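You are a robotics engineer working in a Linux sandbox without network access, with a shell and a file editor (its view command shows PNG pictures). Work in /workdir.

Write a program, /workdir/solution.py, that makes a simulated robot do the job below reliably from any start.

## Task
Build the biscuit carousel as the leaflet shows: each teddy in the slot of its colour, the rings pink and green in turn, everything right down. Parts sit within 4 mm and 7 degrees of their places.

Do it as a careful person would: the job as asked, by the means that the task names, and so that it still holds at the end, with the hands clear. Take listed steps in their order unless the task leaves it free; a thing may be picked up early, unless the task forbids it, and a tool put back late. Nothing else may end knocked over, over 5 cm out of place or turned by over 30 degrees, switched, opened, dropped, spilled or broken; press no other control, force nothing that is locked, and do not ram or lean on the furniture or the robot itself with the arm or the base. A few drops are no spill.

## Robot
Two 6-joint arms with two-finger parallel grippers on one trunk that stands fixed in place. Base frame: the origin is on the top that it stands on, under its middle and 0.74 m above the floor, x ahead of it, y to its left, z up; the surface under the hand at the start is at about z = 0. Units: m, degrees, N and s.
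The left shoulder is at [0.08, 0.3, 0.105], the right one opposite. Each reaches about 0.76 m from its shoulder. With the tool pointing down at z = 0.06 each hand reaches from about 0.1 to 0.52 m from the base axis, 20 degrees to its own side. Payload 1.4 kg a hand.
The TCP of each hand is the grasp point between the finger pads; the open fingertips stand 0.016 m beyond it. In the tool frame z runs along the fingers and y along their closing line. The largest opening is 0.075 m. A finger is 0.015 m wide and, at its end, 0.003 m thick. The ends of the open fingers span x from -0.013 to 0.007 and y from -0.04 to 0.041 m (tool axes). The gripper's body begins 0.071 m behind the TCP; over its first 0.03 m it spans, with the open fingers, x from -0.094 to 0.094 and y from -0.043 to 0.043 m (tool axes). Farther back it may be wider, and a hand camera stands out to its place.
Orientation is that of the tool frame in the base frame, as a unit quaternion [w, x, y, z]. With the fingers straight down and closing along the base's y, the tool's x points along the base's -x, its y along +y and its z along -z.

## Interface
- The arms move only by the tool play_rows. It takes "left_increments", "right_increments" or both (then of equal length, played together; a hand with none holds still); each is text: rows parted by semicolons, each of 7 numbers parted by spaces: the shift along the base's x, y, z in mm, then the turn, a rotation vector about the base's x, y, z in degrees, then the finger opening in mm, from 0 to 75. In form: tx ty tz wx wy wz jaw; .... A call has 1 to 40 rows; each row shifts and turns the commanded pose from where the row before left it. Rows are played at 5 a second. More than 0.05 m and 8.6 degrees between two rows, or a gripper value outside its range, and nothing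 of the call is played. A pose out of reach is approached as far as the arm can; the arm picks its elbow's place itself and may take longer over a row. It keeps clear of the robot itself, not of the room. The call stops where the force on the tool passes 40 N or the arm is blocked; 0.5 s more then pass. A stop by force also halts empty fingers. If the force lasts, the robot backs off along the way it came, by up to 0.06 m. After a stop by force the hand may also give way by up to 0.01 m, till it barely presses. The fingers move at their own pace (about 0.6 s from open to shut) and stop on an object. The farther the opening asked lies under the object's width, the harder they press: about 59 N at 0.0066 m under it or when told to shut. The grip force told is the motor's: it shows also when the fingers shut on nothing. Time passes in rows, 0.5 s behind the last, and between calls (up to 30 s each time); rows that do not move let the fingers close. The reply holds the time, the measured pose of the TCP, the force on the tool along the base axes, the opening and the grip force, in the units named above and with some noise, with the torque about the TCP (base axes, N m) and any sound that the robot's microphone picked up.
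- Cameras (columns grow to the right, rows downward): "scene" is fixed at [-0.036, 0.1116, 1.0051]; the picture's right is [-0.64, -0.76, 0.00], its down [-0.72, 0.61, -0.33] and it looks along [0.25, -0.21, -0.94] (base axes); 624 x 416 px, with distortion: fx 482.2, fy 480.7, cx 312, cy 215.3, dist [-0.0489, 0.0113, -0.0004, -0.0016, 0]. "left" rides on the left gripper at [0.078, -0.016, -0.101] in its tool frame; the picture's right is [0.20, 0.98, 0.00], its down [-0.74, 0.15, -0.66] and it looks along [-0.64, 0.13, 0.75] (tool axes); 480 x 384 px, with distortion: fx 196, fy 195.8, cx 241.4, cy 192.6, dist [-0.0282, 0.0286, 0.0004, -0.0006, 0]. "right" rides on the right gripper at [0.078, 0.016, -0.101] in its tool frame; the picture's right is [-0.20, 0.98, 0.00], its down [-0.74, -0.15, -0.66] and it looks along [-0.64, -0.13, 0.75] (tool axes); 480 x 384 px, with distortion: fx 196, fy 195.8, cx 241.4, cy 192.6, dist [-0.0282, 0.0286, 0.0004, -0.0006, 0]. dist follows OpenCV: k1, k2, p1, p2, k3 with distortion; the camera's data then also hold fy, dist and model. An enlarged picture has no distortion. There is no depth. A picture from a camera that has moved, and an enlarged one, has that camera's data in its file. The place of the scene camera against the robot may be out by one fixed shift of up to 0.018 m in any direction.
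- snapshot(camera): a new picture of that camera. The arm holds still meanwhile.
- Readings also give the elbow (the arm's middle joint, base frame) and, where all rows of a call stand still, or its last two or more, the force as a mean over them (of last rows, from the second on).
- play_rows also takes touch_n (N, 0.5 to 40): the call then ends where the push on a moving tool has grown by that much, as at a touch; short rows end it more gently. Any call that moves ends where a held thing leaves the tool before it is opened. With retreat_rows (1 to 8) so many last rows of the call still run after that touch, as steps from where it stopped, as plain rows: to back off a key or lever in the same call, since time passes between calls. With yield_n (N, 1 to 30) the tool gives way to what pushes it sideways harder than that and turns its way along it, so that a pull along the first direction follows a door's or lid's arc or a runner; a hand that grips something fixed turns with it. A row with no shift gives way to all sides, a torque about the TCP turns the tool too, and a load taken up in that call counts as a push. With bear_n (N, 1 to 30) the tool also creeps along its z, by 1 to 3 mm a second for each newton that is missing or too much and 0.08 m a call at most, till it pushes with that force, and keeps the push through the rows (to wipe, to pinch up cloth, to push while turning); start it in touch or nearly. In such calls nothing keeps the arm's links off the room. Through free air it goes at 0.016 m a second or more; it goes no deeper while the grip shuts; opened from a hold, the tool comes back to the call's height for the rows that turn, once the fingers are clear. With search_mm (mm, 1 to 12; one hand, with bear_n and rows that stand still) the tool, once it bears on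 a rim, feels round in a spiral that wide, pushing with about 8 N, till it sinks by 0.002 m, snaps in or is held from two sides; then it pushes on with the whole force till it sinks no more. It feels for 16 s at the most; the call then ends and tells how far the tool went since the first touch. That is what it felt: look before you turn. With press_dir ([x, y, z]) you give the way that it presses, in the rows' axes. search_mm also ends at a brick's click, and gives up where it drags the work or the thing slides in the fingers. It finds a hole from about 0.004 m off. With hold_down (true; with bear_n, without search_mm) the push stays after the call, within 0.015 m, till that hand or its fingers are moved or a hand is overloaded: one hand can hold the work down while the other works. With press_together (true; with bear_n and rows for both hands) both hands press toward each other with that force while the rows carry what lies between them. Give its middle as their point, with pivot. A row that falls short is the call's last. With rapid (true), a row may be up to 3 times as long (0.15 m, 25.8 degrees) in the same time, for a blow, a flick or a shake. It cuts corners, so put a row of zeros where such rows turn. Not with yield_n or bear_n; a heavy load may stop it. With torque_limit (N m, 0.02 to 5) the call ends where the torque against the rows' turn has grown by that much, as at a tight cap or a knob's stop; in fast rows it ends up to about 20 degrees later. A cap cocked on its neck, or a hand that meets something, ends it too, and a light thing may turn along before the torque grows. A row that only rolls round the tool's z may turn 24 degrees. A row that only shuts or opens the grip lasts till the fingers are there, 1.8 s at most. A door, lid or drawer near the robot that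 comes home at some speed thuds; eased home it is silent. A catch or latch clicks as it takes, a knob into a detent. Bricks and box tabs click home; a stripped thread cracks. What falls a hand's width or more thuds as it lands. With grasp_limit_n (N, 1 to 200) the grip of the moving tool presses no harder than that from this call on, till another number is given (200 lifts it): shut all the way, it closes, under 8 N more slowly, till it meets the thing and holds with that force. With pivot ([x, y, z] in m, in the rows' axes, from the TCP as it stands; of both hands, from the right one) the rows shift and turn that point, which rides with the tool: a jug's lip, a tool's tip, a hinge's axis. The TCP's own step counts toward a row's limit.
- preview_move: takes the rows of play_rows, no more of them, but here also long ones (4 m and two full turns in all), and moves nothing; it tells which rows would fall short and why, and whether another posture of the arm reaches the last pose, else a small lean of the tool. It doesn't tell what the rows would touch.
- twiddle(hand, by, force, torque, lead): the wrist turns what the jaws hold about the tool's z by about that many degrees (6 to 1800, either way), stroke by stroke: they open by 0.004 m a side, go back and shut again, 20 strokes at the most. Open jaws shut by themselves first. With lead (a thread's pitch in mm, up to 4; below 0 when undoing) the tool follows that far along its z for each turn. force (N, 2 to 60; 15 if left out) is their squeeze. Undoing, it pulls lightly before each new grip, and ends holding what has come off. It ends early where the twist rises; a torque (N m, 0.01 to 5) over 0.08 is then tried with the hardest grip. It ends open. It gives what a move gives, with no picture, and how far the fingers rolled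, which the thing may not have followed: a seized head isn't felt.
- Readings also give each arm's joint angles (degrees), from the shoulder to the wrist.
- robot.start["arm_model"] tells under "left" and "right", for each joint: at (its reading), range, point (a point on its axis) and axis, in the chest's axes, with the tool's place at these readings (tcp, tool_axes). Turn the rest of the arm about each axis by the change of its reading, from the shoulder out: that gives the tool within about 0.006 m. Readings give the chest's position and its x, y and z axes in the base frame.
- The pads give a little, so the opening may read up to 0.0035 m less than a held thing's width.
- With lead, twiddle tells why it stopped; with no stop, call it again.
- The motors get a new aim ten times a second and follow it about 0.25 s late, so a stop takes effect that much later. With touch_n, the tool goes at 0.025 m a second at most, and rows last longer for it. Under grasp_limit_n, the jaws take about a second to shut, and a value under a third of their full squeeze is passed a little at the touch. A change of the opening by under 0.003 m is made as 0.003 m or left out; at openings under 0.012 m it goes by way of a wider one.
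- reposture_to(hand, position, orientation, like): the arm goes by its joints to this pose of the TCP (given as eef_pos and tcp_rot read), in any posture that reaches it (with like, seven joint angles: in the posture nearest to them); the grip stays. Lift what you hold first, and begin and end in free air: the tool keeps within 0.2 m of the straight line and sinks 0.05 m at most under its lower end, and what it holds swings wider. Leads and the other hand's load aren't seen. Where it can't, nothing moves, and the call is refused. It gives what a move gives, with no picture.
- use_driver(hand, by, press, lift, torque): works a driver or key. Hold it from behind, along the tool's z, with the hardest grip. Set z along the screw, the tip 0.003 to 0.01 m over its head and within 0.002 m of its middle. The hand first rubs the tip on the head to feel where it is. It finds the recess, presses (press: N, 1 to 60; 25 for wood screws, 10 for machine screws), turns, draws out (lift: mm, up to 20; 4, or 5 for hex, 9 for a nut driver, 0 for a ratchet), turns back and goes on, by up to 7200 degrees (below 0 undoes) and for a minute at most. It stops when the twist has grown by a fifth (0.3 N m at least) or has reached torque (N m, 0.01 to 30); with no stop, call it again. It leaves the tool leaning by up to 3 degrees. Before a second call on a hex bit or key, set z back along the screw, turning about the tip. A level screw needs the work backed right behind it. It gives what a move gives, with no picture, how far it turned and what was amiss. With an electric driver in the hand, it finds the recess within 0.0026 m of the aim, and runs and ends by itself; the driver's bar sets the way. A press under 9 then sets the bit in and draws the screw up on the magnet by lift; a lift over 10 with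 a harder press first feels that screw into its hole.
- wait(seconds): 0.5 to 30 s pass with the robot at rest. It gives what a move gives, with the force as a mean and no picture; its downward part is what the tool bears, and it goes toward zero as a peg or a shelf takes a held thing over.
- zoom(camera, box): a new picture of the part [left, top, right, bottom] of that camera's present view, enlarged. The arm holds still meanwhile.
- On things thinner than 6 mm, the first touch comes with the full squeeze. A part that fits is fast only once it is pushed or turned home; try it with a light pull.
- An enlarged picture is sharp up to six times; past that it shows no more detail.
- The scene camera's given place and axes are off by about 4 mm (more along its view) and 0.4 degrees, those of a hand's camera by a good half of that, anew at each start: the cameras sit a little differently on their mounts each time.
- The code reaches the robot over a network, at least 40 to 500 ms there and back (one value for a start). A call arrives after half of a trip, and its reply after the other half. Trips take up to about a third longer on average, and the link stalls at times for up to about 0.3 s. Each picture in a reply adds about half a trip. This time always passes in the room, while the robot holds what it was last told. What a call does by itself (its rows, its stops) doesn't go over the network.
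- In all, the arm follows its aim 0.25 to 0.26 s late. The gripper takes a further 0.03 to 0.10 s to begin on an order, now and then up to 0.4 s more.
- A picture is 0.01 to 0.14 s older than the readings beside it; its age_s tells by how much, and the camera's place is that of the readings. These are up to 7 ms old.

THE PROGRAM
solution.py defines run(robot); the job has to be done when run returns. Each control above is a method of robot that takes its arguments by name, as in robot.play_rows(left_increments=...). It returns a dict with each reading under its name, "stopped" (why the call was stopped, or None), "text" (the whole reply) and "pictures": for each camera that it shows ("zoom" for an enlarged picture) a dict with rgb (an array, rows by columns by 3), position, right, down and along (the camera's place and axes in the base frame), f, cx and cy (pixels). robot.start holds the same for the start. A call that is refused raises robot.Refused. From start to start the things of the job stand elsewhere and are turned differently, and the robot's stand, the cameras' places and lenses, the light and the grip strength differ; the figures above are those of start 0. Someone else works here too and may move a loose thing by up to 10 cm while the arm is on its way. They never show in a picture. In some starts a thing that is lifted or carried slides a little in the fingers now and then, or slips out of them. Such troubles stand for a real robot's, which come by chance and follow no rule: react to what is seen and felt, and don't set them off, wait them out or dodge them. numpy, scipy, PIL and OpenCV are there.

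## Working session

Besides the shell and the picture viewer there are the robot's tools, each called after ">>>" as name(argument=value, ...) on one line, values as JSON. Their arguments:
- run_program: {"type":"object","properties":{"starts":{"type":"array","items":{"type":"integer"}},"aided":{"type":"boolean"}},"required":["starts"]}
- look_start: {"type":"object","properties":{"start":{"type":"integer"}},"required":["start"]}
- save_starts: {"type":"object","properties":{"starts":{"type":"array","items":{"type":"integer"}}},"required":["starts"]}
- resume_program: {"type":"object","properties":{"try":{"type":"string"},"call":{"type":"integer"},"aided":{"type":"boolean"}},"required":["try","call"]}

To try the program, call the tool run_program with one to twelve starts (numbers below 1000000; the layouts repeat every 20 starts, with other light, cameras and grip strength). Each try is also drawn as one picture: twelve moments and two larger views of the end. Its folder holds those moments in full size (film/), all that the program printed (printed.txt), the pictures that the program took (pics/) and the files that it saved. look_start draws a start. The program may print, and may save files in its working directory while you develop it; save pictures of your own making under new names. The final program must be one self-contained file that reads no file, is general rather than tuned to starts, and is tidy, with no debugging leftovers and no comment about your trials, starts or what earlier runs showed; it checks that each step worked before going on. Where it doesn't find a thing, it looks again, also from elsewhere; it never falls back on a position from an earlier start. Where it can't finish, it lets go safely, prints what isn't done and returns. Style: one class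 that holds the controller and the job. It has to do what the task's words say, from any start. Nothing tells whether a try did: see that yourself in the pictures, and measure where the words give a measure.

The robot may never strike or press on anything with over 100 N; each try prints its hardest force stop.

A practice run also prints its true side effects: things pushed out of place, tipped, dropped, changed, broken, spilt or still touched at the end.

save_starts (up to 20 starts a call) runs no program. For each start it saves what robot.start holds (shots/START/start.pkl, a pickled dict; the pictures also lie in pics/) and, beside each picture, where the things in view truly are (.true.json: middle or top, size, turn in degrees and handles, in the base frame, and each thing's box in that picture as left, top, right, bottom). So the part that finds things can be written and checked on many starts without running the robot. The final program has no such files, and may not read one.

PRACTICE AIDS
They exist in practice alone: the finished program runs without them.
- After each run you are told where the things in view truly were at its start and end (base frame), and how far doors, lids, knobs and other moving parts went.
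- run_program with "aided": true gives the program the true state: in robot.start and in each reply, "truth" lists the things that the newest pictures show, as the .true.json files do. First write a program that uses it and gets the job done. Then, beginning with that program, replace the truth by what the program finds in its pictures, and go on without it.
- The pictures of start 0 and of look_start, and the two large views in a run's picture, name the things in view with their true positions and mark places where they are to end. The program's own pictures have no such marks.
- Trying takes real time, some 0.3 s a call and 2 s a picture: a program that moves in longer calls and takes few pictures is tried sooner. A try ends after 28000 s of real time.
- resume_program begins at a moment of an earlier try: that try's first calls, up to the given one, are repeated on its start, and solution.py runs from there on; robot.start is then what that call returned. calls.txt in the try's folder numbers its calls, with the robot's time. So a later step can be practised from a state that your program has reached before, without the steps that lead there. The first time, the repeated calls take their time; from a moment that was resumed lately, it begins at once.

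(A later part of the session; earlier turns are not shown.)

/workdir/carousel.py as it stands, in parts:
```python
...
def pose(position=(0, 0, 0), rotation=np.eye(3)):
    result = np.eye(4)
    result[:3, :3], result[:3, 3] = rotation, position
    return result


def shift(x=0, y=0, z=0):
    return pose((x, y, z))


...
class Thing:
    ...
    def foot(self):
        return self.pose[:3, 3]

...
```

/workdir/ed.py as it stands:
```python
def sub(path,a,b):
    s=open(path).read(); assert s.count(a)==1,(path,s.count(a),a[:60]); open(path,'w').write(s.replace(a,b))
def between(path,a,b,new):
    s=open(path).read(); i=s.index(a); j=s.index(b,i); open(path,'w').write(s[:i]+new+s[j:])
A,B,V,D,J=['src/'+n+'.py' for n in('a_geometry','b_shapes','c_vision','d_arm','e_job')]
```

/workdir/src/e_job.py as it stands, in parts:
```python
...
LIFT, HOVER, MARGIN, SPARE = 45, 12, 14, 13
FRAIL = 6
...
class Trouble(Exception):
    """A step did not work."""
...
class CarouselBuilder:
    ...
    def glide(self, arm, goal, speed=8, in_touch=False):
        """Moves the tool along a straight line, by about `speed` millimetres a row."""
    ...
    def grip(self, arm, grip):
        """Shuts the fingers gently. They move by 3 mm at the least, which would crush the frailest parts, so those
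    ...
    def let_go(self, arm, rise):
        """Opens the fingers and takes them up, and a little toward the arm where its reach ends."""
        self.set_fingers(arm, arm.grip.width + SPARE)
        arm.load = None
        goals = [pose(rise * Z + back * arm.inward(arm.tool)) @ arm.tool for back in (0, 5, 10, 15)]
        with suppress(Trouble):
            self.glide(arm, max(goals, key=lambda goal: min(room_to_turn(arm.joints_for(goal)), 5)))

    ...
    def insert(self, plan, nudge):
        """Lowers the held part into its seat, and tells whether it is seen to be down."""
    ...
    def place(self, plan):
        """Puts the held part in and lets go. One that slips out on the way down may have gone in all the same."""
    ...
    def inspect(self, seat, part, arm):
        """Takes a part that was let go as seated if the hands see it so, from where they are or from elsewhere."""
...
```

```bash
cd /workdir; grep -n -A3 "held thing left" runs/03[145]*/dev.txt runs/04[23]*/dev.txt | grep "RECOVER\|SOUND" | cut -c6-150 | head -40; grep -n -B3 -A3 "sight v113" runs/043_start28/dev.txt | cut -c1-200; grep -n -A3 "is not in the fingers" runs/03[145]*/dev.txt runs/04[23]*/dev.txt | grep RECOVER | cut -c6-150 | head
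```

```text
031_start0/dev.txt-44-[158 t311] RECOVER [('left', 'None', 4.8, 37.5), ('right', 'None', 0.1, 75.0)]
031_start1/dev.txt-45-[163 t373] RECOVER [('left', 'None', 4.2, 36.8), ('right', 'None', 0.0, 75.1)]
031_start2/dev.txt-28-[142 t336] RECOVER [('left', 'None', 0.2, 74.9), ('right', 'None', 2.1, 36.7)]
031_start2/dev.txt-88-[281 t592] RECOVER [('left', 'None', 0.1, 74.9), ('right', 'pink ring', 1.2, 37.2)]
031_start2/dev.txt-355-[595 t1034] RECOVER [('left', 'None', 0.1, 74.9), ('right', 'green ring', 0.1, 38.9)]
031_start3/dev.txt-23-[128 t346] RECOVER [('left', 'None', 0.1, 75.0), ('right', 'None', 0.0, 36.2)]
031_start3/dev.txt-54-[198 t490] RECOVER [('left', 'green ring', 0.1, 37.5), ('right', 'None', 0.1, 74.7)]
031_start3/dev.txt-63-[226 t565] RECOVER [('left', 'None', 0.2, 75.0), ('right', 'green ring', 0.1, 39.8)]
031_start3/dev.txt-107-[371 t884] RECOVER [('left', 'pink ring', 0.1, 40.6), ('right', 'None', 0.0, 75.0)]
031_start3/dev.txt-115-[403 t950] RECOVER [('left', 'None', 0.0, 36.9), ('right', 'None', 0.0, 75.0)]
031_start5/dev.txt-24-[126 t277] RECOVER [('left', 'None', 0.1, 37.1), ('right', 'None', 0.1, 75.0)]
031_start5/dev.txt-121-[299 t554] RECOVER [('left', 'None', 4.3, 37.6), ('right', 'None', 0.0, 75.0)]
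031_start5/dev.txt-198-[460 t786] RECOVER [('left', 'green teddy', 0.0, 36.0), ('right', 'None', 0.0, 75.0)]
031_start6/dev.txt-24-[118 t294] RECOVER [('left', 'pink ring', 0.0, 39.3), ('right', 'None', 0.1, 75.0)]
031_start6/dev.txt-104-[265 t570] RECOVER [('left', 'None', 2.8, 36.7), ('right', 'None', 0.1, 74.5)]
031_start6/dev.txt-179-[462 t925] RECOVER [('left', 'None', 0.0, 74.7), ('right', 'purple teddy', 0.1, 7.9)]
031_start6/dev.txt-208-[519 t1023] RECOVER [('left', 'yellow teddy', 0.0, 9.3), ('right', 'None', 0.2, 74.5)]
031_start6/dev.txt-220-[557 t1091] RECOVER [('left', 'yellow teddy', 46.7, 5.8), ('right', 'None', 0.0, 74.5)]
031_start6/dev.txt-265-[627 t1219] RECOVER [('left', 'pink teddy', 0.2, 8.1), ('right', 'None', 0.0, 74.5)]
031_start6/dev.txt-274-[652 t1273] RECOVER [('left', 'None', 4.0, 31.3), ('right', 'None', 0.0, 74.5)]
031_start7/dev.txt-160-[345 t747] RECOVER [('left', 'None', 0.0, 74.9), ('right', 'purple teddy', 0.0, 8.3)]
031_start8/dev.txt-24-[109 t239] RECOVER [('left', 'pink ring', 0.0, 40.3), ('right', 'None', 0.1, 75.0)]
031_start8/dev.txt-148-[335 t590] RECOVER [('left', 'purple teddy', 47.4, 7.6), ('right', 'None', 0.0, 75.0)]
034_start10/dev.txt-360-[596 t1148] RECOVER [('left', 'None', 2.9, 22.4), ('right', 'None', 0.1, 74.8)]
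034_start5/dev.txt-308-[488 t840] RECOVER [('left', 'None', 0.0, 74.7), ('right', 'pink roof', 0.1, 26.2)]
035_start14/dev.txt-32-[110 t284] RECOVER [('left', 'None', 0.0, 75.0), ('right', 'pink ring', 0.1, 29.0)]
035_start6/dev.txt-416-[737 t1380] RECOVER [('left', 'None', 0.0, 75.0), ('right', 'pale meringue', 2.8, 19.8)]
042_start17/dev.txt-361-[617 t1136] RECOVER [('left', 'None', 0.1, 75.0), ('right', 'pale meringue', 3.5, 22.0)]
043_start22/dev.txt-389-[655 t1188] RECOVER [('left', 'None', 0.1, 75.1), ('right', 'pale meringue', 4.0, 22.1)]
043_start31/dev.txt-23-   SOUND heard: thud
043_start31/dev.txt-25-[104 t247] RECOVER [('left', 'None', 0.0, 75.0), ('right', 'pink ring', 0.0, 27.6)]
154-[275 t571]  locate v111 teddy like 0.84 [349.4 395.3  42.1] moved [ 0.7 -0.2 -0.1 -0.  -0.2  0.3] TRUE [350. 395.  42.] yaw -88.0 tilt 0
155-[278 t575]  locate v112 teddy like 0.72 [349.  396.1  42.2] moved [0.7 0.4 0.1 0.1 0.1 0.1] TRUE [350. 395.  42.] yaw -88.0 tilt 0
156-[280 t579]  held width 9.5 force 13.5 steps 1
157:[284 t590]  sight v113 teddy 0.38/256 0.82/246; 0.84/327 0.87/234; part [ 8.5  0.4 12.1 -0.3  0.4 -0.1] base [-0.1  1.5 -0.1  0.   0.   0.3] TRUE [345. -15.  62.] yaw -180.0 tilt 0
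158-[284 t590]    above [-5.1 -0.4 15.8]
159-     g[4.6 0.6 5.2] miss [ 0.5  1.5 -1.2] Fz -1.2 sq 13.5
160-[287 t593]  sight v115 teddy 0.86/331 0.90/242; part [ 0.2  0.1  0.3  0.  -0.   0.2] base [-0.7  1.3 -0.8  0.2  0.1  0.1] TRUE [351. -12.  67.] yaw -179.0 tilt 0
035_start1/dev.txt-20-[109 t336] RECOVER [('left', 'None', 0.0, 75.1), ('right', 'pink ring', 0.0, 0.0)]
035_start1/dev.txt-28-[131 t389] RECOVER [('left', 'None', 0.0, 75.1), ('right', 'pink ring', 40.9, 0.0)]
035_start1/dev.txt-50-[187 t553] RECOVER [('left', 'None', 0.1, 75.1), ('right', 'pink ring', 0.0, 0.0)]
035_start11/dev.txt-348-[581 t942] RECOVER [('left', 'None', 0.1, 74.9), ('right', 'pale meringue', 0.1, 24.2)]
035_start11/dev.txt-356-[619 t1006] RECOVER [('left', 'None', 0.1, 74.9), ('right', 'pale meringue', 0.2, 24.2)]
035_start12/dev.txt-394-[736 t1184] RECOVER [('left', 'None', 0.0, 74.8), ('right', 'pale meringue', 0.0, 23.8)]
035_start12/dev.txt-408-[794 t1281] RECOVER [('left', 'None', 0.0, 74.8), ('right', 'pale meringue', 0.0, 23.8)]
035_start12/dev.txt-416-[833 t1349] RECOVER [('left', 'None', 0.1, 74.8), ('right', 'pale meringue', 0.0, 23.8)]
035_start12/dev.txt-427-[879 t1427] RECOVER [('left', 'None', 0.0, 74.8), ('right', 'pale meringue', 0.0, 23.8)]
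035_start12/dev.txt-435-[917 t1494] RECOVER [('left', 'None', 0.0, 74.8), ('right', 'pale meringue', 0.0, 23.8)]
```

```bash
cd /workdir; cat simfall.py | head -40
```

```text
"""dry run: one fallen part at a random place"""
import sys
from sim import *
kind=sys.argv[1]; rng=np.random.default_rng(int(sys.argv[3]) if len(sys.argv)>3 else 0)
class D(Dry):
    def carry(s,plans): p=super().carry(plans); s.trace.append('%s%.0f/%d'%(p.arm.name[0].upper(),p.cost,angle(p.grasp[:3,2],-Z))); return p
    def put_back(s,arm): s.trace.append('turn'); super().put_back(arm)
    def survey(s,seat): pass
for k in range(int(sys.argv[2])):
    n=rng.integers(20); d=make(n,D); d.trace=[]; order=[s for st in d.steps for s in d.ordered(st)]
    seat=rng.choice([s for s in order if s.kind==kind])
    for s in order[:order.index(seat)]:
        p=next(filter(s.takes,d.loose)); d.loose.remove(p); s.part=p; p.pose=d.base.pose@s.pose
    parts=list(filter(seat.takes,d.loose)); part=parts[0]
    for p in parts[1:]: d.loose.remove(p)
    home=part.foot.copy(); part.astray=True; d.loose.remove(part)
    while True:
        xy=home[:2]+rng.normal(0,50,2)+rng.random()*0.5*(d.base.foot-home)[:2]-(30,0); yaw=rng.uniform(0,360)
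        part.pose=shift(*xy)@turn(Z,yaw)@turn(X,KINDS[kind].falls[-1])@pose(-part.shape.centre); part.pose=part.on_top
        if xy[0]<home[0]+10 and Obstacles(d.things()).distances(apply(part.pose,part.shape.surface(8))).min()>1: break
    d.loose.append(part); t0=time.time(); res='FAIL'
    for _ in range(2):
        try: d.fill(seat); res='ok'; break
        except Trouble as e: d.trace.append(str(e)[:14]); d.recover()
    print(n,seat,xy.round(),'foot toward %d'%heading(-(turn(Z,yaw)@turn(X,90))[:3,2]),*d.trace,res,'%.0fs'%(time.time()-t0),flush=True)
```

```bash
cd /workdir; export OMP_NUM_THREADS=1 OPENBLAS_NUM_THREADS=1; cat > /tmp/e1.py <<'EOF'
from ed import *
between(J,"    def place(self, plan):","    def inspect(self",'''    def place(self, plan):
        """Puts the held part in and lets go. One that slips out on the way down may have gone in all the same.
        A frail one tips unseen in its light grip if it misses, so it is put back to be gripped anew."""
        arm, part, seat = plan.arm, plan.part, plan.seat
        hovering, frail = seat.pose[2, 3] + seat.depth + HOVER, plan.grip.squeeze < FRAIL and not part.astray
        try:
            for attempt in range(1 if frail else 4):
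                if self.insert(plan, self.random.normal(0, min(attempt, 1.5), 2)):
                    break
                self.glide(arm, shift(z=hovering - part.foot[2]) @ arm.tool, in_touch=True)
            else:
                raise Trouble(f'the {part} does not go in')
        except Trouble:
            if arm.holds:
                raise
        part.astray = True
        self.let_go(arm, hovering + 15 - part.foot[2])

''')
EOF
sed -n '/def complete/,/def lift_clear/p' src/e_job.py | head -5; sed -n 355,364p runs/042_start17/dev.txt | cut -c1-200; sed -n 300,312p runs/034_start5/dev.txt | cut -c1-200
```

```text
    def complete(self, seat):
        for arm in self.arms:
            arm.failed_at.clear()
        for _ in range(8):
            try:
[613 t1129]    above [-0.8 -0.3 16.2]
     g[ 0.3  0.3 -2.2] miss [ 0.1 -0.5 -0.1] Fz 1.3 sq 4.0
     T[-0.1  0.4 -6.9] miss [-0.6  1.5  1.4] Fz 0.6 sq 3.5
     T[ 0.6 -1.4 -5.9] miss [ 0.4 -0.9 -1.3] Fz 2.0 sq 4.3
   STOPPED stopped in row 2 (right hand): the held thing left the tool; the commanded pose is now the measured one
Trying again: the right arm stopped: stopped in row 2 (right hand): the held thing left the tool; the commanded pose is now the measured one.
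[617 t1136] RECOVER [('left', 'None', 0.1, 75.0), ('right', 'pale meringue', 3.5, 22.0)]
[620 t1144] PLAN pale meringue right cost 21 tilt 24 width 22 short 0 posts 3
[624 t1152]  sight v227 meringue 1.00/100 0.92/346; 1.00/102 0.93/346; part [ 0.3 -0.2 -0.6  0.   0.2  0. ] base [-0.   0.1 -0.8  0.   0.2  0.1] TRUE [ 405. -203.  152.] yaw -8.0 tilt 1
[624 t1152]    above [-1.  -0.  23.7]
[474 t810] checkpoint
[474 t810] PLAN pink roof right cost 7 tilt 24 width 42 short 0 posts 3
[479 t823]  locate v188 roof like 0.91 [ 396.3 -236.8   28.7] moved [ 0.1  0.8 -0.9  0.2  0.  -0.1] 
[481 t827]  locate v189 roof like 0.92 [ 396.1 -236.5   29. ] moved [ 0.3  0.2  0.3 -0.1  0.   0. ] 
[484 t831]  locate v190 roof like 0.91 [ 396.3 -236.5   28.8] moved [ 0.  -0.2 -0.2  0.  -0.1 -0. ] 
[486 t836]  held width 42.6 force 7.3 steps 1
   STOPPED stopped in row 5 (right hand): the held thing left the tool; the commanded pose is now the measured one
Trying again: the right arm stopped: stopped in row 5 (right hand): the held thing left the tool; the commanded pose is now the measured one.
[488 t840] RECOVER [('left', 'None', 0.0, 74.7), ('right', 'pink roof', 0.1, 26.2)]
[495 t856] stock v191 roof 0.93 0.94 [ 390. -236.] e999;
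[495 t856] PLAN pink roof right cost 7 tilt 24 width 42 short 0 posts 3
[499 t868]  locate v193 roof like 0.96 [ 389.8 -237.    28.8] moved [ 0.2 -1.2 -0.6  0.1  0.1 -0.4] 
[501 t871]  locate v194 roof like 0.94 [ 389.9 -236.2   29.1] moved [ 0.   0.8  0.3 -0.1  0.  90.2] 
```

```bash
cd /workdir; export OMP_NUM_THREADS=1 OPENBLAS_NUM_THREADS=1; diff <(cat src_043/[a-z]_*.py) <(cat src/[a-z]_*.py) | head -120
```

```text
305c305
<     wobble: float = 3  # degrees by which the cameras may find it turned in the fingers
---
>     wobble: tuple = (3, 3)  # by which the cameras may find it shifted and turned in the fingers
307a308
>     reach: float = np.inf  # from its outline, beyond which an edge in a picture can't be told to be its own
324c325
<                      wobble=1.5, likeness=(0.8, 0.65), roughness=0.45),
---
>                      wobble=(1, 1.5), likeness=(0.8, 0.65), roughness=0.45, reach=2.5),
617,618c618,621
<                 offsets, found = view.match(pixels, normals, paints, np.clip(reach * scale, 2, 30))
<                 groups.append((view, thing, points, normals, np.sum(pixels * normals, 1) + offsets, found, scale))
---
>                 span = min(reach, KINDS[thing.kind].reach) * scale
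>                 offsets, found = view.match(pixels, normals, paints, np.clip(span, 2, 30))
>                 noise = np.hypot(0.4, KINDS[thing.kind].roughness * scale)
>                 groups.append((view, thing, points, normals, np.sum(pixels * normals, 1) + offsets, found, span, noise))
622c625
<             for view, thing, points, normals, targets, found, scale in groups:
---
>             for view, thing, points, normals, targets, found, span, noise in groups:
626,627c629
<                 noise = np.hypot(0.4, KINDS[thing.kind].roughness * scale)
<                 weights = found / (1 + (errors / max(reach * scale * narrowing, 1.5 * noise)) ** 2) ** 2
---
>                 weights = found / (1 + (errors / max(span * narrowing, 1.5 * noise)) ** 2) ** 2
749c751
<         self.failed_at = []
---
>         self.failed_at, self.casts = [], [np.ones(3)]
825a828,831
>     @property
>     def cast(self):
>         return np.median(self.casts, 0)
> 
874a881
> DECK_WHITE = (1.025, 1, 0.964)
1107c1114
<         """An enlarged picture of a ball of space, by one hand's camera."""
---
>         """An enlarged picture of a ball of space by one hand's camera, without that camera's colour cast."""
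1115c1122
<         return View(picture, arm.camera_at(arm.tool).pose, self.robot_bodies())
---
>         return View({**picture, 'rgb': picture['rgb'] / arm.cast}, arm.camera_at(arm.tool).pose, self.robot_bodies())
1190c1197
<         """Adds a sighting of the base to the calibration, if a picture shows it."""
---
>         """Adds a sighting of the base to the calibration, if a picture shows it; its deck tells the camera's cast."""
1194a1202,1203
>         white = np.median(sample(view.colours, view.project(apply(seen, np.c_[38 * circle(24), [DECK] * 24]))[None])[0], 0)
>         arm.casts.append(arm.cast * white / white[1] / DECK_WHITE)
1549,1551c1558,1564
<         wobble, pad, guess = KINDS[part.kind].wobble, arm.tool @ PAD, part.pose
<         # A hand's own camera is a poor judge of how far off its load is.
<         leeway = 3 if len(views[1].edges(part, [seen, *others, *views[1].robot], 60)[0]) > 10 else 0.3
---
>         doubts = [Freedom(seen, pose(seen.centre), spread(4, 4, 3, 1, 1, 1.5)),
>                   Freedom(views[1], pose(centre), spread(3, 3, 3, 0.5, 0.5, 0.5))]
>         if part.colour == 'pale':  # its faint outline would go astray while the rest is still settling
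>             fit(views, [seen], doubts, [part, *others], (7, 4, 2.5))
>         (leeway, wobble), pad, guess = KINDS[part.kind].wobble, arm.tool @ PAD, part.pose
>         if len(views[1].edges(part, [seen, *others, *views[1].robot], 60)[0]) <= 10:
>             leeway = 0.3  # a hand's own camera is a poor judge of how far off its load is
1555,1559c1568,1570
<             freedoms = [Freedom(part, pad @ turn(Y, -38), spread(3, 1, leeway, wobble * 0.7, wobble, wobble * 0.7))
<                         if part is arm.load else Freedom(part, pose(part.centre), spread(4, 4, 4, wobble, wobble, wobble)),
<                         Freedom(seen, pose(seen.centre), spread(4, 4, 3, 1, 1, 1.5)),
<                         Freedom(views[1], pose(centre), spread(3, 3, 3, 0.5, 0.5, 0.5))]
<             result = fit(views, [part, seen], freedoms, others, reaches)
---
>             freedom = (Freedom(part, pad @ turn(Y, -38), spread(3, 1, leeway, wobble * 0.7, wobble, wobble * 0.7))
>                        if part is arm.load else Freedom(part, pose(part.centre), spread(4, 4, 4, wobble, wobble, wobble)))
>             result = fit(views, [part, seen], [freedom, *doubts], others, reaches)
1563c1574
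<         if part is arm.load:
---
>         if part is arm.load and best[0] < 0.72:
```

```bash
cd /workdir; wc -l src/*.py carousel.py; cat /tmp/e1.py | head -80; cat ed.py; cat full_dev.py
```

```text
   104 src/a_geometry.py
   289 src/b_shapes.py
   301 src/c_vision.py
   180 src/d_arm.py
   934 src/e_job.py
  1808 carousel.py
  3616 total
from ed import *
between(J,"    def place(self, plan):","    def inspect(self",'''    def place(self, plan):
        """Puts the held part in and lets go. One that slips out on the way down may have gone in all the same.
        A frail one tips unseen in its light grip if it misses, so it is put back to be gripped anew."""
        arm, part, seat = plan.arm, plan.part, plan.seat
        hovering, frail = seat.pose[2, 3] + seat.depth + HOVER, plan.grip.squeeze < FRAIL and not part.astray
        try:
            for attempt in range(1 if frail else 4):
                if self.insert(plan, self.random.normal(0, min(attempt, 1.5), 2)):
                    break
                self.glide(arm, shift(z=hovering - part.foot[2]) @ arm.tool, in_touch=True)
            else:
                raise Trouble(f'the {part} does not go in')
        except Trouble:
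            if arm.holds:
                raise
        part.astray = True
        self.let_go(arm, hovering + 15 - part.foot[2])

''')
def sub(path,a,b):
    s=open(path).read(); assert s.count(a)==1,(path,s.count(a),a[:60]); open(path,'w').write(s.replace(a,b))
def between(path,a,b,new):
    s=open(path).read(); i=s.index(a); j=s.index(b,i); open(path,'w').write(s[:i]+new+s[j:])
A,B,V,D,J=['src/'+n+'.py' for n in('a_geometry','b_shapes','c_vision','d_arm','e_job')]
import sys; sys.path.insert(0,'/workdir')
from harness import *
def run(robot): main(robot,lambda d:d.build())
```

```bash
cd /workdir; sed -n 1,420p src/e_job.py
```

```text
# ---------------------------------------------------------------- the job

TALLEST = 135
RACK_TOP = 24
LIFT, HOVER, MARGIN, SPARE = 45, 12, 14, 13
FRAIL = 6
DECK_WHITE = (1.025, 1, 0.964)
TOLERANCE = (4, 7)
LAID_OUT = ((400, 240), (330, -240), (240, 260), (205, -250))  # ahead of the robot, and to the left of the base
TILTS, FLAT_TILTS = (0, 12, 24, 35, 45, 58), (66, 78, 90)
HARD = 24  # the cost of a plan above which a part is rather put down on the way and gripped anew


class Trouble(Exception):
    """A step did not work."""


@dataclass(eq=False)
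class Seat:
    kind: str
    colour: str
    pose: np.ndarray  # in the frame of the carousel's base
    depth: float  # that the part goes down after it has met its slot, hole or dowel
    on: object = None  # the seat of the part that it is sighted by, if that is not the base
    part: Thing = None

    def __str__(self):
        return f'{self.colour} {self.kind}'

    def takes(self, part):
        return (part.kind, part.colour) == (self.kind, self.colour)


def leaflet_steps():
    """The seats of each step, in the leaflet's order."""
    heights = DECK + RING_HEIGHT * np.arange(6)
    corners = [turn(Z, 45 + 90 * k) @ shift(HOLE_RADIUS) for k in range(4)]
    roof = Seat('roof', 'pink', shift(z=heights[5]), DOWEL_TOP - heights[5])
    on_roof = heights[5] + ROOF_PLATE
    return [
        *([Seat('ring', ('pink', 'green')[k % 2], shift(z=z), DOWEL_TOP - z)] for k, z in enumerate(heights[:5])),
        [Seat('teddy', colour, turn(Z, 90 * k) @ shift(SLOT_RADIUS, 0, DECK - TAB) @ turn(Z, 90), TAB)
         for k, colour in enumerate(SLOT_COLOURS)],
        [Seat('pole', 'red', corner @ shift(z=DECK - POLE_DEPTH), POLE_DEPTH) for corner in corners],
        [roof],
        [Seat('meringue', 'pale', corner @ shift(z=on_roof), DECK - POLE_DEPTH + POLE_LENGTH - on_roof, roof)
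         for corner in corners],
        [Seat('heart', 'pink', shift(z=heights[5] + ROOF_HEIGHT - STICK_DEPTH) @ turn(Z, 90), STICK_DEPTH, roof)],
    ]


@dataclass
class Plan:
    cost: float
    arm: Arm
    part: Thing
    seat: Seat
    grip: Grip
    grasp: np.ndarray  # the tool in the part's frame
    delivery: np.ndarray  # the tool in the base's frame, with the part in its seat
    short: float  # height above the seat at which the part is let go


class CarouselBuilder:
    def __init__(self, robot):
        self.robot = robot
        self.arms = [Arm(name, robot.start) for name in ('left', 'right')]
        self.stand = [fixture(shift(), drum(58, 0, 1000)), *(fixture(pose(arm.foot), drum(55, 0, 145)) for arm in self.arms)]
        self.steps = leaflet_steps()
        self.seats = [seat for step in self.steps for seat in step]
        self.base = None
        self.loose = []
        self.racks = []
        self.lost = []
        self.vacated = []
        self.surveyed = self.base_in_doubt = False
        self.random = np.random.default_rng(0)

    # ------------------------------------------------------------ the room

    def other(self, arm):
        return self.arms[arm is self.arms[0]]

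    def painted(self, without=None):
        """The base and the known parts."""
        return [thing for thing in (self.base, *(seat.part for seat in self.seats), *self.loose)
                if thing and thing is not without]

    def things(self):
        return self.painted() + self.racks

    def move_base(self, frame):
        """Takes the base, with all that is on it, to stand where it was seen."""
        change = shift(*frame[:2, 3]) @ turn(Z, heading(frame[:3, 0])) @ inverse(self.base.pose)
        for thing in [self.base, *(seat.part for seat in self.seats if seat.part)]:
            thing.pose = change @ thing.pose

    def robot_bodies(self):
        return [body for arm in self.arms for body in arm.bodies(arm.tool, arm.width)]

    def obstacles(self, arm, without=None, others=None, floor=0):
        """Everything that an arm must keep clear of; the leaflet stands behind the work."""
        behind = max([400] + [thing.foot[0] + (120 if thing is self.base else 38)
                              for thing in [*self.racks, self.base] if thing])
        other = self.other(arm)
        return Obstacles([
            *(thing for thing in self.things() if thing is not without and thing is not arm.load),
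            *(other.bodies(other.tool, WIDEST) if others is None else others),
            fixture(shift(), slab(2000, 2000, -200, floor if self.surveyed else TALLEST)),
            fixture(shift(behind) @ turn(Y, 12) @ shift(200), slab(200, 2000, -100, 1000)),
            *self.stand, fixture(pose(other.foot), drum(105, 0, 300))])

    # ------------------------------------------------------------ moving

    def play(self, arm, path, in_touch=False):
        """Plays a row for each set of joint readings, leading every joint by its dead band."""
        if min(map(room_to_turn, path)) < min(room_to_turn(arm.joints), 0) - 1:
            raise Trouble(f'the {arm.name} arm cannot reach where it should go')
        lead, last, rows = arm.solve(arm.command) - arm.joints, arm.joints, []
        driven = abs(path[-1] - arm.joints) > np.radians(0.3)
        for joints in path:
            moving, way, band = abs(joints - last) > np.radians(0.04), np.sign(joints - last), arm.dead_band(joints)
            lead = np.where(moving, way * np.clip(way * lead, band, 2 * band), lead)
            last = np.where(moving, joints, last)
            command = arm.tool_at(last + lead)
            step = np.r_[command[:3, 3] - arm.command[:3, 3], np.degrees(to_twist(command @ inverse(arm.command))[3:])]
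            cuts = int(max(length(step[:3]) / 48, length(step[3:]) / 8.3)) + 1
            rows += [(*step / cuts, arm.opening)] * cuts
            arm.command = command
        for done in range(0, len(rows), 40):
            self.send(arm, rows[done:done + 40])
        if not in_touch:
            miss = arm.joints - path[-1]
            arm.command = arm.tool_at(last + lead + 0.25 * driven * np.clip(miss, -0.012, 0.012))
            if (apart(arm.reading, arm.tool_at(path[-1])) > (14, 3)).any():
                arm.command = arm.reading
                raise Trouble(f'the {arm.name} arm did not get where it was sent')

    def send(self, arm, rows):
        text = ';'.join(' '.join(f'{value:.3f}' for value in row) for row in rows)
        reply = self.robot.play_rows(**{arm.name + '_increments': text}, grasp_limit_n=arm.grasp_limit)
        for each in self.arms:
            each.update(reply)
        if reply['stopped'] or 'out of reach' in reply['text']:
            arm.command = arm.reading
            raise Trouble(f'the {arm.name} arm stopped: {reply["stopped"] or "out of reach"}')

    def set_fingers(self, arm, opening, grasp_limit=NO_LIMIT):
        arm.opening, arm.grasp_limit = opening, grasp_limit
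        self.send(arm, [(0, 0, 0, 0, 0, 0, opening)])

    def glide(self, arm, goal, speed=8, in_touch=False):
        """Moves the tool along a straight line, by about `speed` millimetres a row."""
        start = arm.tool
        step = to_twist(inverse(start) @ goal)
        count = int(max(length(step[:3]), length(step[3:]) * 200) / speed) + 2
        path = np.array([arm.joints_for(start @ from_twist(step * share)) for share in eased(count)])
        swing = path[:, 0] - arm.joints[0] - arm.slack
        path[:, 0] += np.where(abs(swing) > np.radians(0.04), np.sign(swing) * BACKLASH, -arm.slack)
        self.play(arm, path, in_touch)

    def route(self, arm, goal):
        """Joint readings at the corners of a clear way to a tool pose, or None."""
        obstacles = self.obstacles(arm, floor=15)
        load = arm.load_points()

        def room(joints):
            tool = arm.true_tool(joints)
            return min(arm.clearance(tool, arm.width, obstacles, load), MARGIN + 0.4 * arm.room_from_itself(tool),
                       MARGIN + 4 * room_to_turn(joints))

        def is_clear(a, b):
            """Near the two ends, a leg may be as tight as they are."""
            count = int(rows_between(arm, nodes[a], nodes[b]) * 2.5) + 1
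            early, late = (min(rooms[end] - 1.5, MARGIN) for end in (a, b))
            return all(room(nodes[a] + (nodes[b] - nodes[a]) * k / count) > min(MARGIN, early + 2 * k, late + 2 * (count - k))
                       for k in self.random.permutation(np.arange(1, count)))

        def offer(stations):
            for joints in stations:
                if room_to_turn(joints) > 1 and room(joints) > min(MARGIN, min(rooms[:2]) + 5):
                    nodes.append(joints)
                    rooms.append(room(joints))

        nodes = [arm.joints, arm.joints_for(goal)]
        rooms, known = [room(joints) for joints in nodes], {}
        for tool, joints in zip((arm.tool, goal), nodes[:2]):
            offer(arm.joints_for(pose(back * arm.inward(tool) + up * Z) @ tool)
                  for up, back in ((25, 0), (55, 0), (100, 0), (40, 40), (100, 50), (150, 120)))
            offer([arm.joints_for(self.tucked(arm, np.degrees(joints[0])))])
        for _ in range(4):
            tools = np.array([arm.tool_at(joints)[:3, 3] for joints in nodes])
            costs = 40 + length(tools - tools[:, None]) + 60 * length(np.array(nodes) - np.array(nodes)[:, None])
            while way := cheapest_way(costs, [leg for leg, clear in known.items() if not clear]):
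                for leg in zip(way, way[1:]):
                    if leg not in known:
                        known[leg] = known[leg[::-1]] = is_clear(*leg)
                    if not known[leg]:
                        break
                else:
                    return [nodes[k] for k in way[1:]]
            ends = np.array(nodes)[self.random.integers(len(nodes), size=(2, 30))]
            offer(ends[0] + (ends[1] - ends[0]) * self.random.random((30, 1)) + self.random.normal(0, 0.2, (30, 6)))
        return None

    def try_travel(self, arm, goal):
        """Takes the tool to a pose if there is a clear way; the other arm makes room if it has to."""
        other = self.other(arm)
        taken = arm.clearance(goal, arm.width, Obstacles(other.bodies(other.tool, WIDEST))) < MARGIN
        corners = None if taken else self.route(arm, goal)
        if corners is None and not other.load and self.park(other):
            corners = self.route(arm, goal)
        if corners:
            self.follow(arm, corners)
        return bool(corners)

    def travel(self, arm, goal):
        if not self.try_travel(arm, goal):
            raise Trouble(f'there is no clear way for the {arm.name} arm')

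    def follow(self, arm, corners):
        path = []
        for start, end in zip([arm.joints, *corners], corners):
            path += [start + (end - start) * share for share in eased(int(rows_between(arm, start, end)) + 2)]
        self.play(arm, path)

    @staticmethod
    def tucked(arm, azimuth):
        return pose(arm.foot) @ turn(Z, azimuth) @ shift(210, 0, 250) @ pointing(0, 35)

    def park(self, arm):
        corners = self.route(arm, self.tucked(arm, np.sign(arm.foot[1]) * 30))
        if corners:
            self.follow(arm, corners)
        return bool(corners)

    # ------------------------------------------------------------ looking

    def look(self, arm, centre, radius):
        """An enlarged picture of a ball of space by one hand's camera, without that camera's colour cast."""
        camera = arm.camera_at(arm.tool)
        corners = camera.project(centre + radius * np.r_[np.eye(3), -np.eye(3)] @ camera.pose[:3, :3].T)
        half = camera.size / 2 * np.clip((np.ptp(corners, axis=0) / camera.size).max(), 1 / 6, 0.6)
        middle = np.clip((corners.min(0) + corners.max(0)) / 2, half, camera.size - half)
        reply = self.robot.zoom(camera=arm.name, box=[round(value) for value in (*middle - half, *middle + half)])
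        picture = reply['pictures']['zoom']
        arm.read(picture_pose(picture) @ inverse(arm.mount))
        return View({**picture, 'rgb': picture['rgb'] / arm.cast}, arm.camera_at(arm.tool).pose, self.robot_bodies())

    @staticmethod
    def viewpoints(arm, target, distances, elevations, rolls=(0,), sides=(0,)):
        """Tool poses within reach from which the hand's camera has a target past the fingers, or that far to a side."""
        for side, azimuth, distance, elevation, roll in product(sides, range(-120, 121, 15), distances, elevations, rolls):
            sight = pointing(azimuth, 90 - elevation)
            tool = (pose(target - distance * sight[:3, 2]) @ sight @ turn(Z, roll) @ turn(X, side) @ turn(Y, 12)
                    @ pose(-arm.mount[:3, 3]))
            if room_to_turn(arm.joints_for(tool)) > 3 and arm.room_from_itself(tool) > 5:
                yield tool

    def go_and_look(self, target, radius, arms=None):
        """Looks at a place from a clear viewpoint that is picked with some chance in it."""
        options = [(length(apply(tool, arm.mount[:3, 3]) - target) + 150 * length(arm.joints_for(tool)[4:])
                    + 0.3 * length(arm.foot - target) + 80 * self.random.random(), arm, tool) for arm in arms or self.arms
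                   for tool in self.viewpoints(arm, target, (300, 370, 450, 550), (35, 50, 65))]
        for _, arm, tool in sorted(options, key=first):
            if arm.clearance(tool, arm.width, self.obstacles(arm, others=[])) > 25 and self.try_travel(arm, tool):
                return arm, self.look(arm, target, radius)
        raise Trouble('no viewpoint within reach')

    def find_base(self, arm, view, centre, radius):
        """The base as a sharp picture shows it to an arm that may be far off in its reckoning, or None."""
        def settle(start):
            base.pose = start
            freedom = Freedom(base, pose(base.foot + DECK * Z), spread(20, 20, 20, 5, 5, 5))
            mounted = [Thing(seat.kind, seat.colour, start @ seat.pose) for seat in self.seats if seat.part]
            result = fit([view], [base], [freedom], mounted, (8, 5, 3, 2, 1.2, 0.8))
            return result.share(base), view, base.pose, freedom.frame, result.information

        base = Thing('base', 'white', np.eye(4))
        for _ in range(2):
            found = [(0,)]
            for height in (0, -25, 25):
                found += map(settle, view.search(base, shift(z=height), centre, radius, 1))
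                share, *sighting = max(found, key=first)
                if share > 0.65:
                    return sighting
            if share < 0.3:
                break
            centre, radius = apply(sighting[1], DECK * Z), 50
            view = self.look(arm, centre, 95)
        return None

    def calibrate(self):
        """Finds the base, and each arm's errors from how the base looks in different postures."""
        sightings = []
        for attempt in range(6):
            centre = np.array([330, (-80, -300, 140)[attempt % 3], 0])
            with suppress(Trouble):
                if self.sight_base(*self.go_and_look(centre, 260), centre, 300, sightings):
                    break
        else:
            raise Trouble('the base is not to be found')
        for arm in self.arms:
            self.park(self.other(arm))
            obstacles = self.obstacles(arm)
            tools = [tool for tool in self.viewpoints(arm, self.base.foot + DECK * Z, (270, 340, 420, 500),
                                                      (30, 45, 60, 75), (-70, 0, 70))
                     if arm.clearance(tool, arm.width, obstacles) > 35]
            postures = np.array([arm.joints_for(tool) for tool in tools])
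            novelty = -length(postures[:, 4:])
            for attempt in range(14):
                seen = [joints for each, joints, *_ in sightings if each is arm]
                if len(seen) >= 9:
                    break
                pick = np.argmax(novelty)
                novelty = np.minimum(novelty if attempt else np.inf, length(postures - postures[pick]))
                with suppress(Trouble):
                    self.travel(arm, tools[pick])
                    view = self.look(arm, self.base.foot + DECK * Z, 100 if len(seen) > 2 else 130)
                    self.sight_base(arm, view, self.base.foot, 130, sightings)

    def sight_base(self, arm, view, centre, radius, sightings):
        """Adds a sighting of the base to the calibration, if a picture shows it; its deck tells the camera's cast."""
        sighting = self.find_base(arm, view, centre, radius)
        if sighting is None:
            return False
        view, seen, frame, information = sighting
        white = np.median(sample(view.colours, view.project(apply(seen, np.c_[38 * circle(24), [DECK] * 24]))[None])[0], 0)
        arm.casts.append(arm.cast * white / white[1] / DECK_WHITE)
        doubt = np.linalg.inv(information) + np.diag(spread(0.7, 0.7, 0.7, 0.13, 0.13, 0.13) ** 2)
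        sightings.append((arm, arm.joints, arm.slack, inverse(view.pose) @ seen, inverse(frame) @ seen,
                          np.linalg.cholesky(np.linalg.inv(doubt)).T))
        misfits = self.solve_errors(sightings, seen)
        if misfits.max() > 8:
            del sightings[misfits.argmax()]
            self.solve_errors(sightings, self.base.pose)
        return True

    def solve_errors(self, sightings, guess):
        """Solves for the arms' errors and the base's place, and tells how ill each sighting fits them. If they fit
        much better with the base moved before one of them, it is taken to have been."""
        def unpacked(values):
            return ([shift(x, y) @ turn(Z, yaw) for x, y, yaw in (values[:3], values[:3] + values[3:6])],
                    dict(zip(self.arms, USUAL_ERRORS + values[6:].reshape(2, -1) * ERROR_SPREAD)))

        def residuals(values, moved_at):
            bases, errors = unpacked(values)
            misfits = [values[3:6] / 50, values[6:],
                       *((arm.true_tool(arm.home, 0, errors[arm]) - arm.tool_at(arm.home))[:3, 3] / 2.5 for arm in self.arms)]
            for k, (arm, joints, slack, in_camera, in_frame, weight) in enumerate(sightings):
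                camera = arm.true_tool(joints, slack, errors[arm]) @ arm.mount @ from_twist(errors[arm][10:16])
                off = in_frame @ inverse(camera @ in_camera) @ bases[k < moved_at] @ inverse(in_frame)
                misfits.append(weight @ to_twist(off))
            return np.concatenate(misfits)

        def misfit_left(moved_at):
            slopes, later = solution.jac.copy(), 6 * (len(sightings) - moved_at)
            slopes[:-later, 3:6] += slopes[:-later, :3]
            return length(solution.fun - slopes @ np.linalg.lstsq(slopes, solution.fun, rcond=None)[0])

        start = np.r_[guess[:2, 3], heading(guess[:3, 0]), np.zeros(3),
                      *((arm.errors - USUAL_ERRORS) / ERROR_SPREAD for arm in self.arms)]
        solution = least_squares(residuals, start, method='lm', max_nfev=200, args=(0,))
        moved_at = min(range(len(sightings)), key=misfit_left)
        if misfit_left(moved_at) ** 2 < misfit_left(0) ** 2 - 30:
            solution = least_squares(residuals, start, method='lm', max_nfev=200, args=(moved_at,))
        (base, _), errors = unpacked(solution.x)
        self.base = Thing('base', 'white', base)
        for arm in self.arms:
            arm.errors = errors[arm]
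        return length(solution.fun[-6 * len(sightings):].reshape(-1, 6))

    # ------------------------------------------------------------ finding the parts

    @staticmethod
    def rack_under(thing):
        """The piece of rack that a part stands in, if it does."""
        halves = {'teddy': (39, 35), 'pole': (24, 35), 'heart': (24, 35)}.get(thing.kind)
        return [fixture(shift(*thing.foot[:2]), slab(*halves, 0, RACK_TOP))] if halves and not thing.astray else []

    def settle_part(self, thing, view, others, aside=()):
        """Fits a part that rests about where it is thought to be, and tells how like it the picture is."""
        kind, aside = KINDS[thing.kind], [copy(each) for each in aside]

        def settle(pivot, leeway, reaches):
            doubts = [Freedom(each, pose(thing.centre), spread(1.2, 1.2, 1.2, 0.3, 0.3, 0.3)) for each in aside]
            return fit([view, *aside], [thing], [Freedom(thing, pose(pivot), leeway), *doubts],
                       others + self.rack_under(thing), reaches)

        rise, lean, yaw = kind.leeway
        if thing.astray:
            result = settle(thing.centre, spread(10, 10, 5, 8, 8, max(yaw, 8)), (8, 5, 2.5, 1.2, 0.8))
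        else:
            thing.pose = shift(z=kind.rest_height - thing.foot[2]) @ thing.pose
            result = settle(thing.foot, spread(10, 10, rise, lean, lean, yaw), (5, 2.5, 1.2, 0.8))
        if thing.kind == 'ring' and not thing.astray and angle(thing.pose[:3, 2], Z) < 7:
            thing.pose = pose(thing.foot)
            result = settle(thing.foot, spread(5, 5, 3, 0.3, 0.3, 0.01), (2, 1))
        return (result.share(thing) + np.mean([each.support(thing, others) for each in (view, *aside)])) / 2

    @staticmethod
    def candidates(view, model, centre, radius, count, known=()):
        """Parts that a picture may show around a centre, at the height and the tilt of a model."""
        rest = pose(model.centre * (-1, -1, 0)) @ model.pose
        return [replace(model, pose=start) for start in view.search(copy(model), rest, centre, radius, count, known)]

    def fallen(self, view, kind, colour, centre, radius):
        """Parts of one sort that a picture may show astray on the table, or on or against the base or the rack."""
        supports = Obstacles([self.base, *self.racks])
        for tilt, height in product(KINDS[kind].falls, (2, 14, 26)):
            model = Thing(kind, colour, turn(X, tilt), astray=True)
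            model.pose = shift(z=height) @ model.on_top
            for thing in self.candidates(view, model, centre, radius, 2, self.painted(self.base)):
                gap = supports.distances(np.array([[*thing.centre[:2], 20]]))[0]
                if gap > -3 if height < 5 else gap < 60 - 2 * height:
                    yield thing

    def missing(self):
        """How many parts of each sort are still needed and not known, the large ones first."""
        needed = Counter((seat.kind, seat.colour) for seat in self.seats if not seat.part)
```

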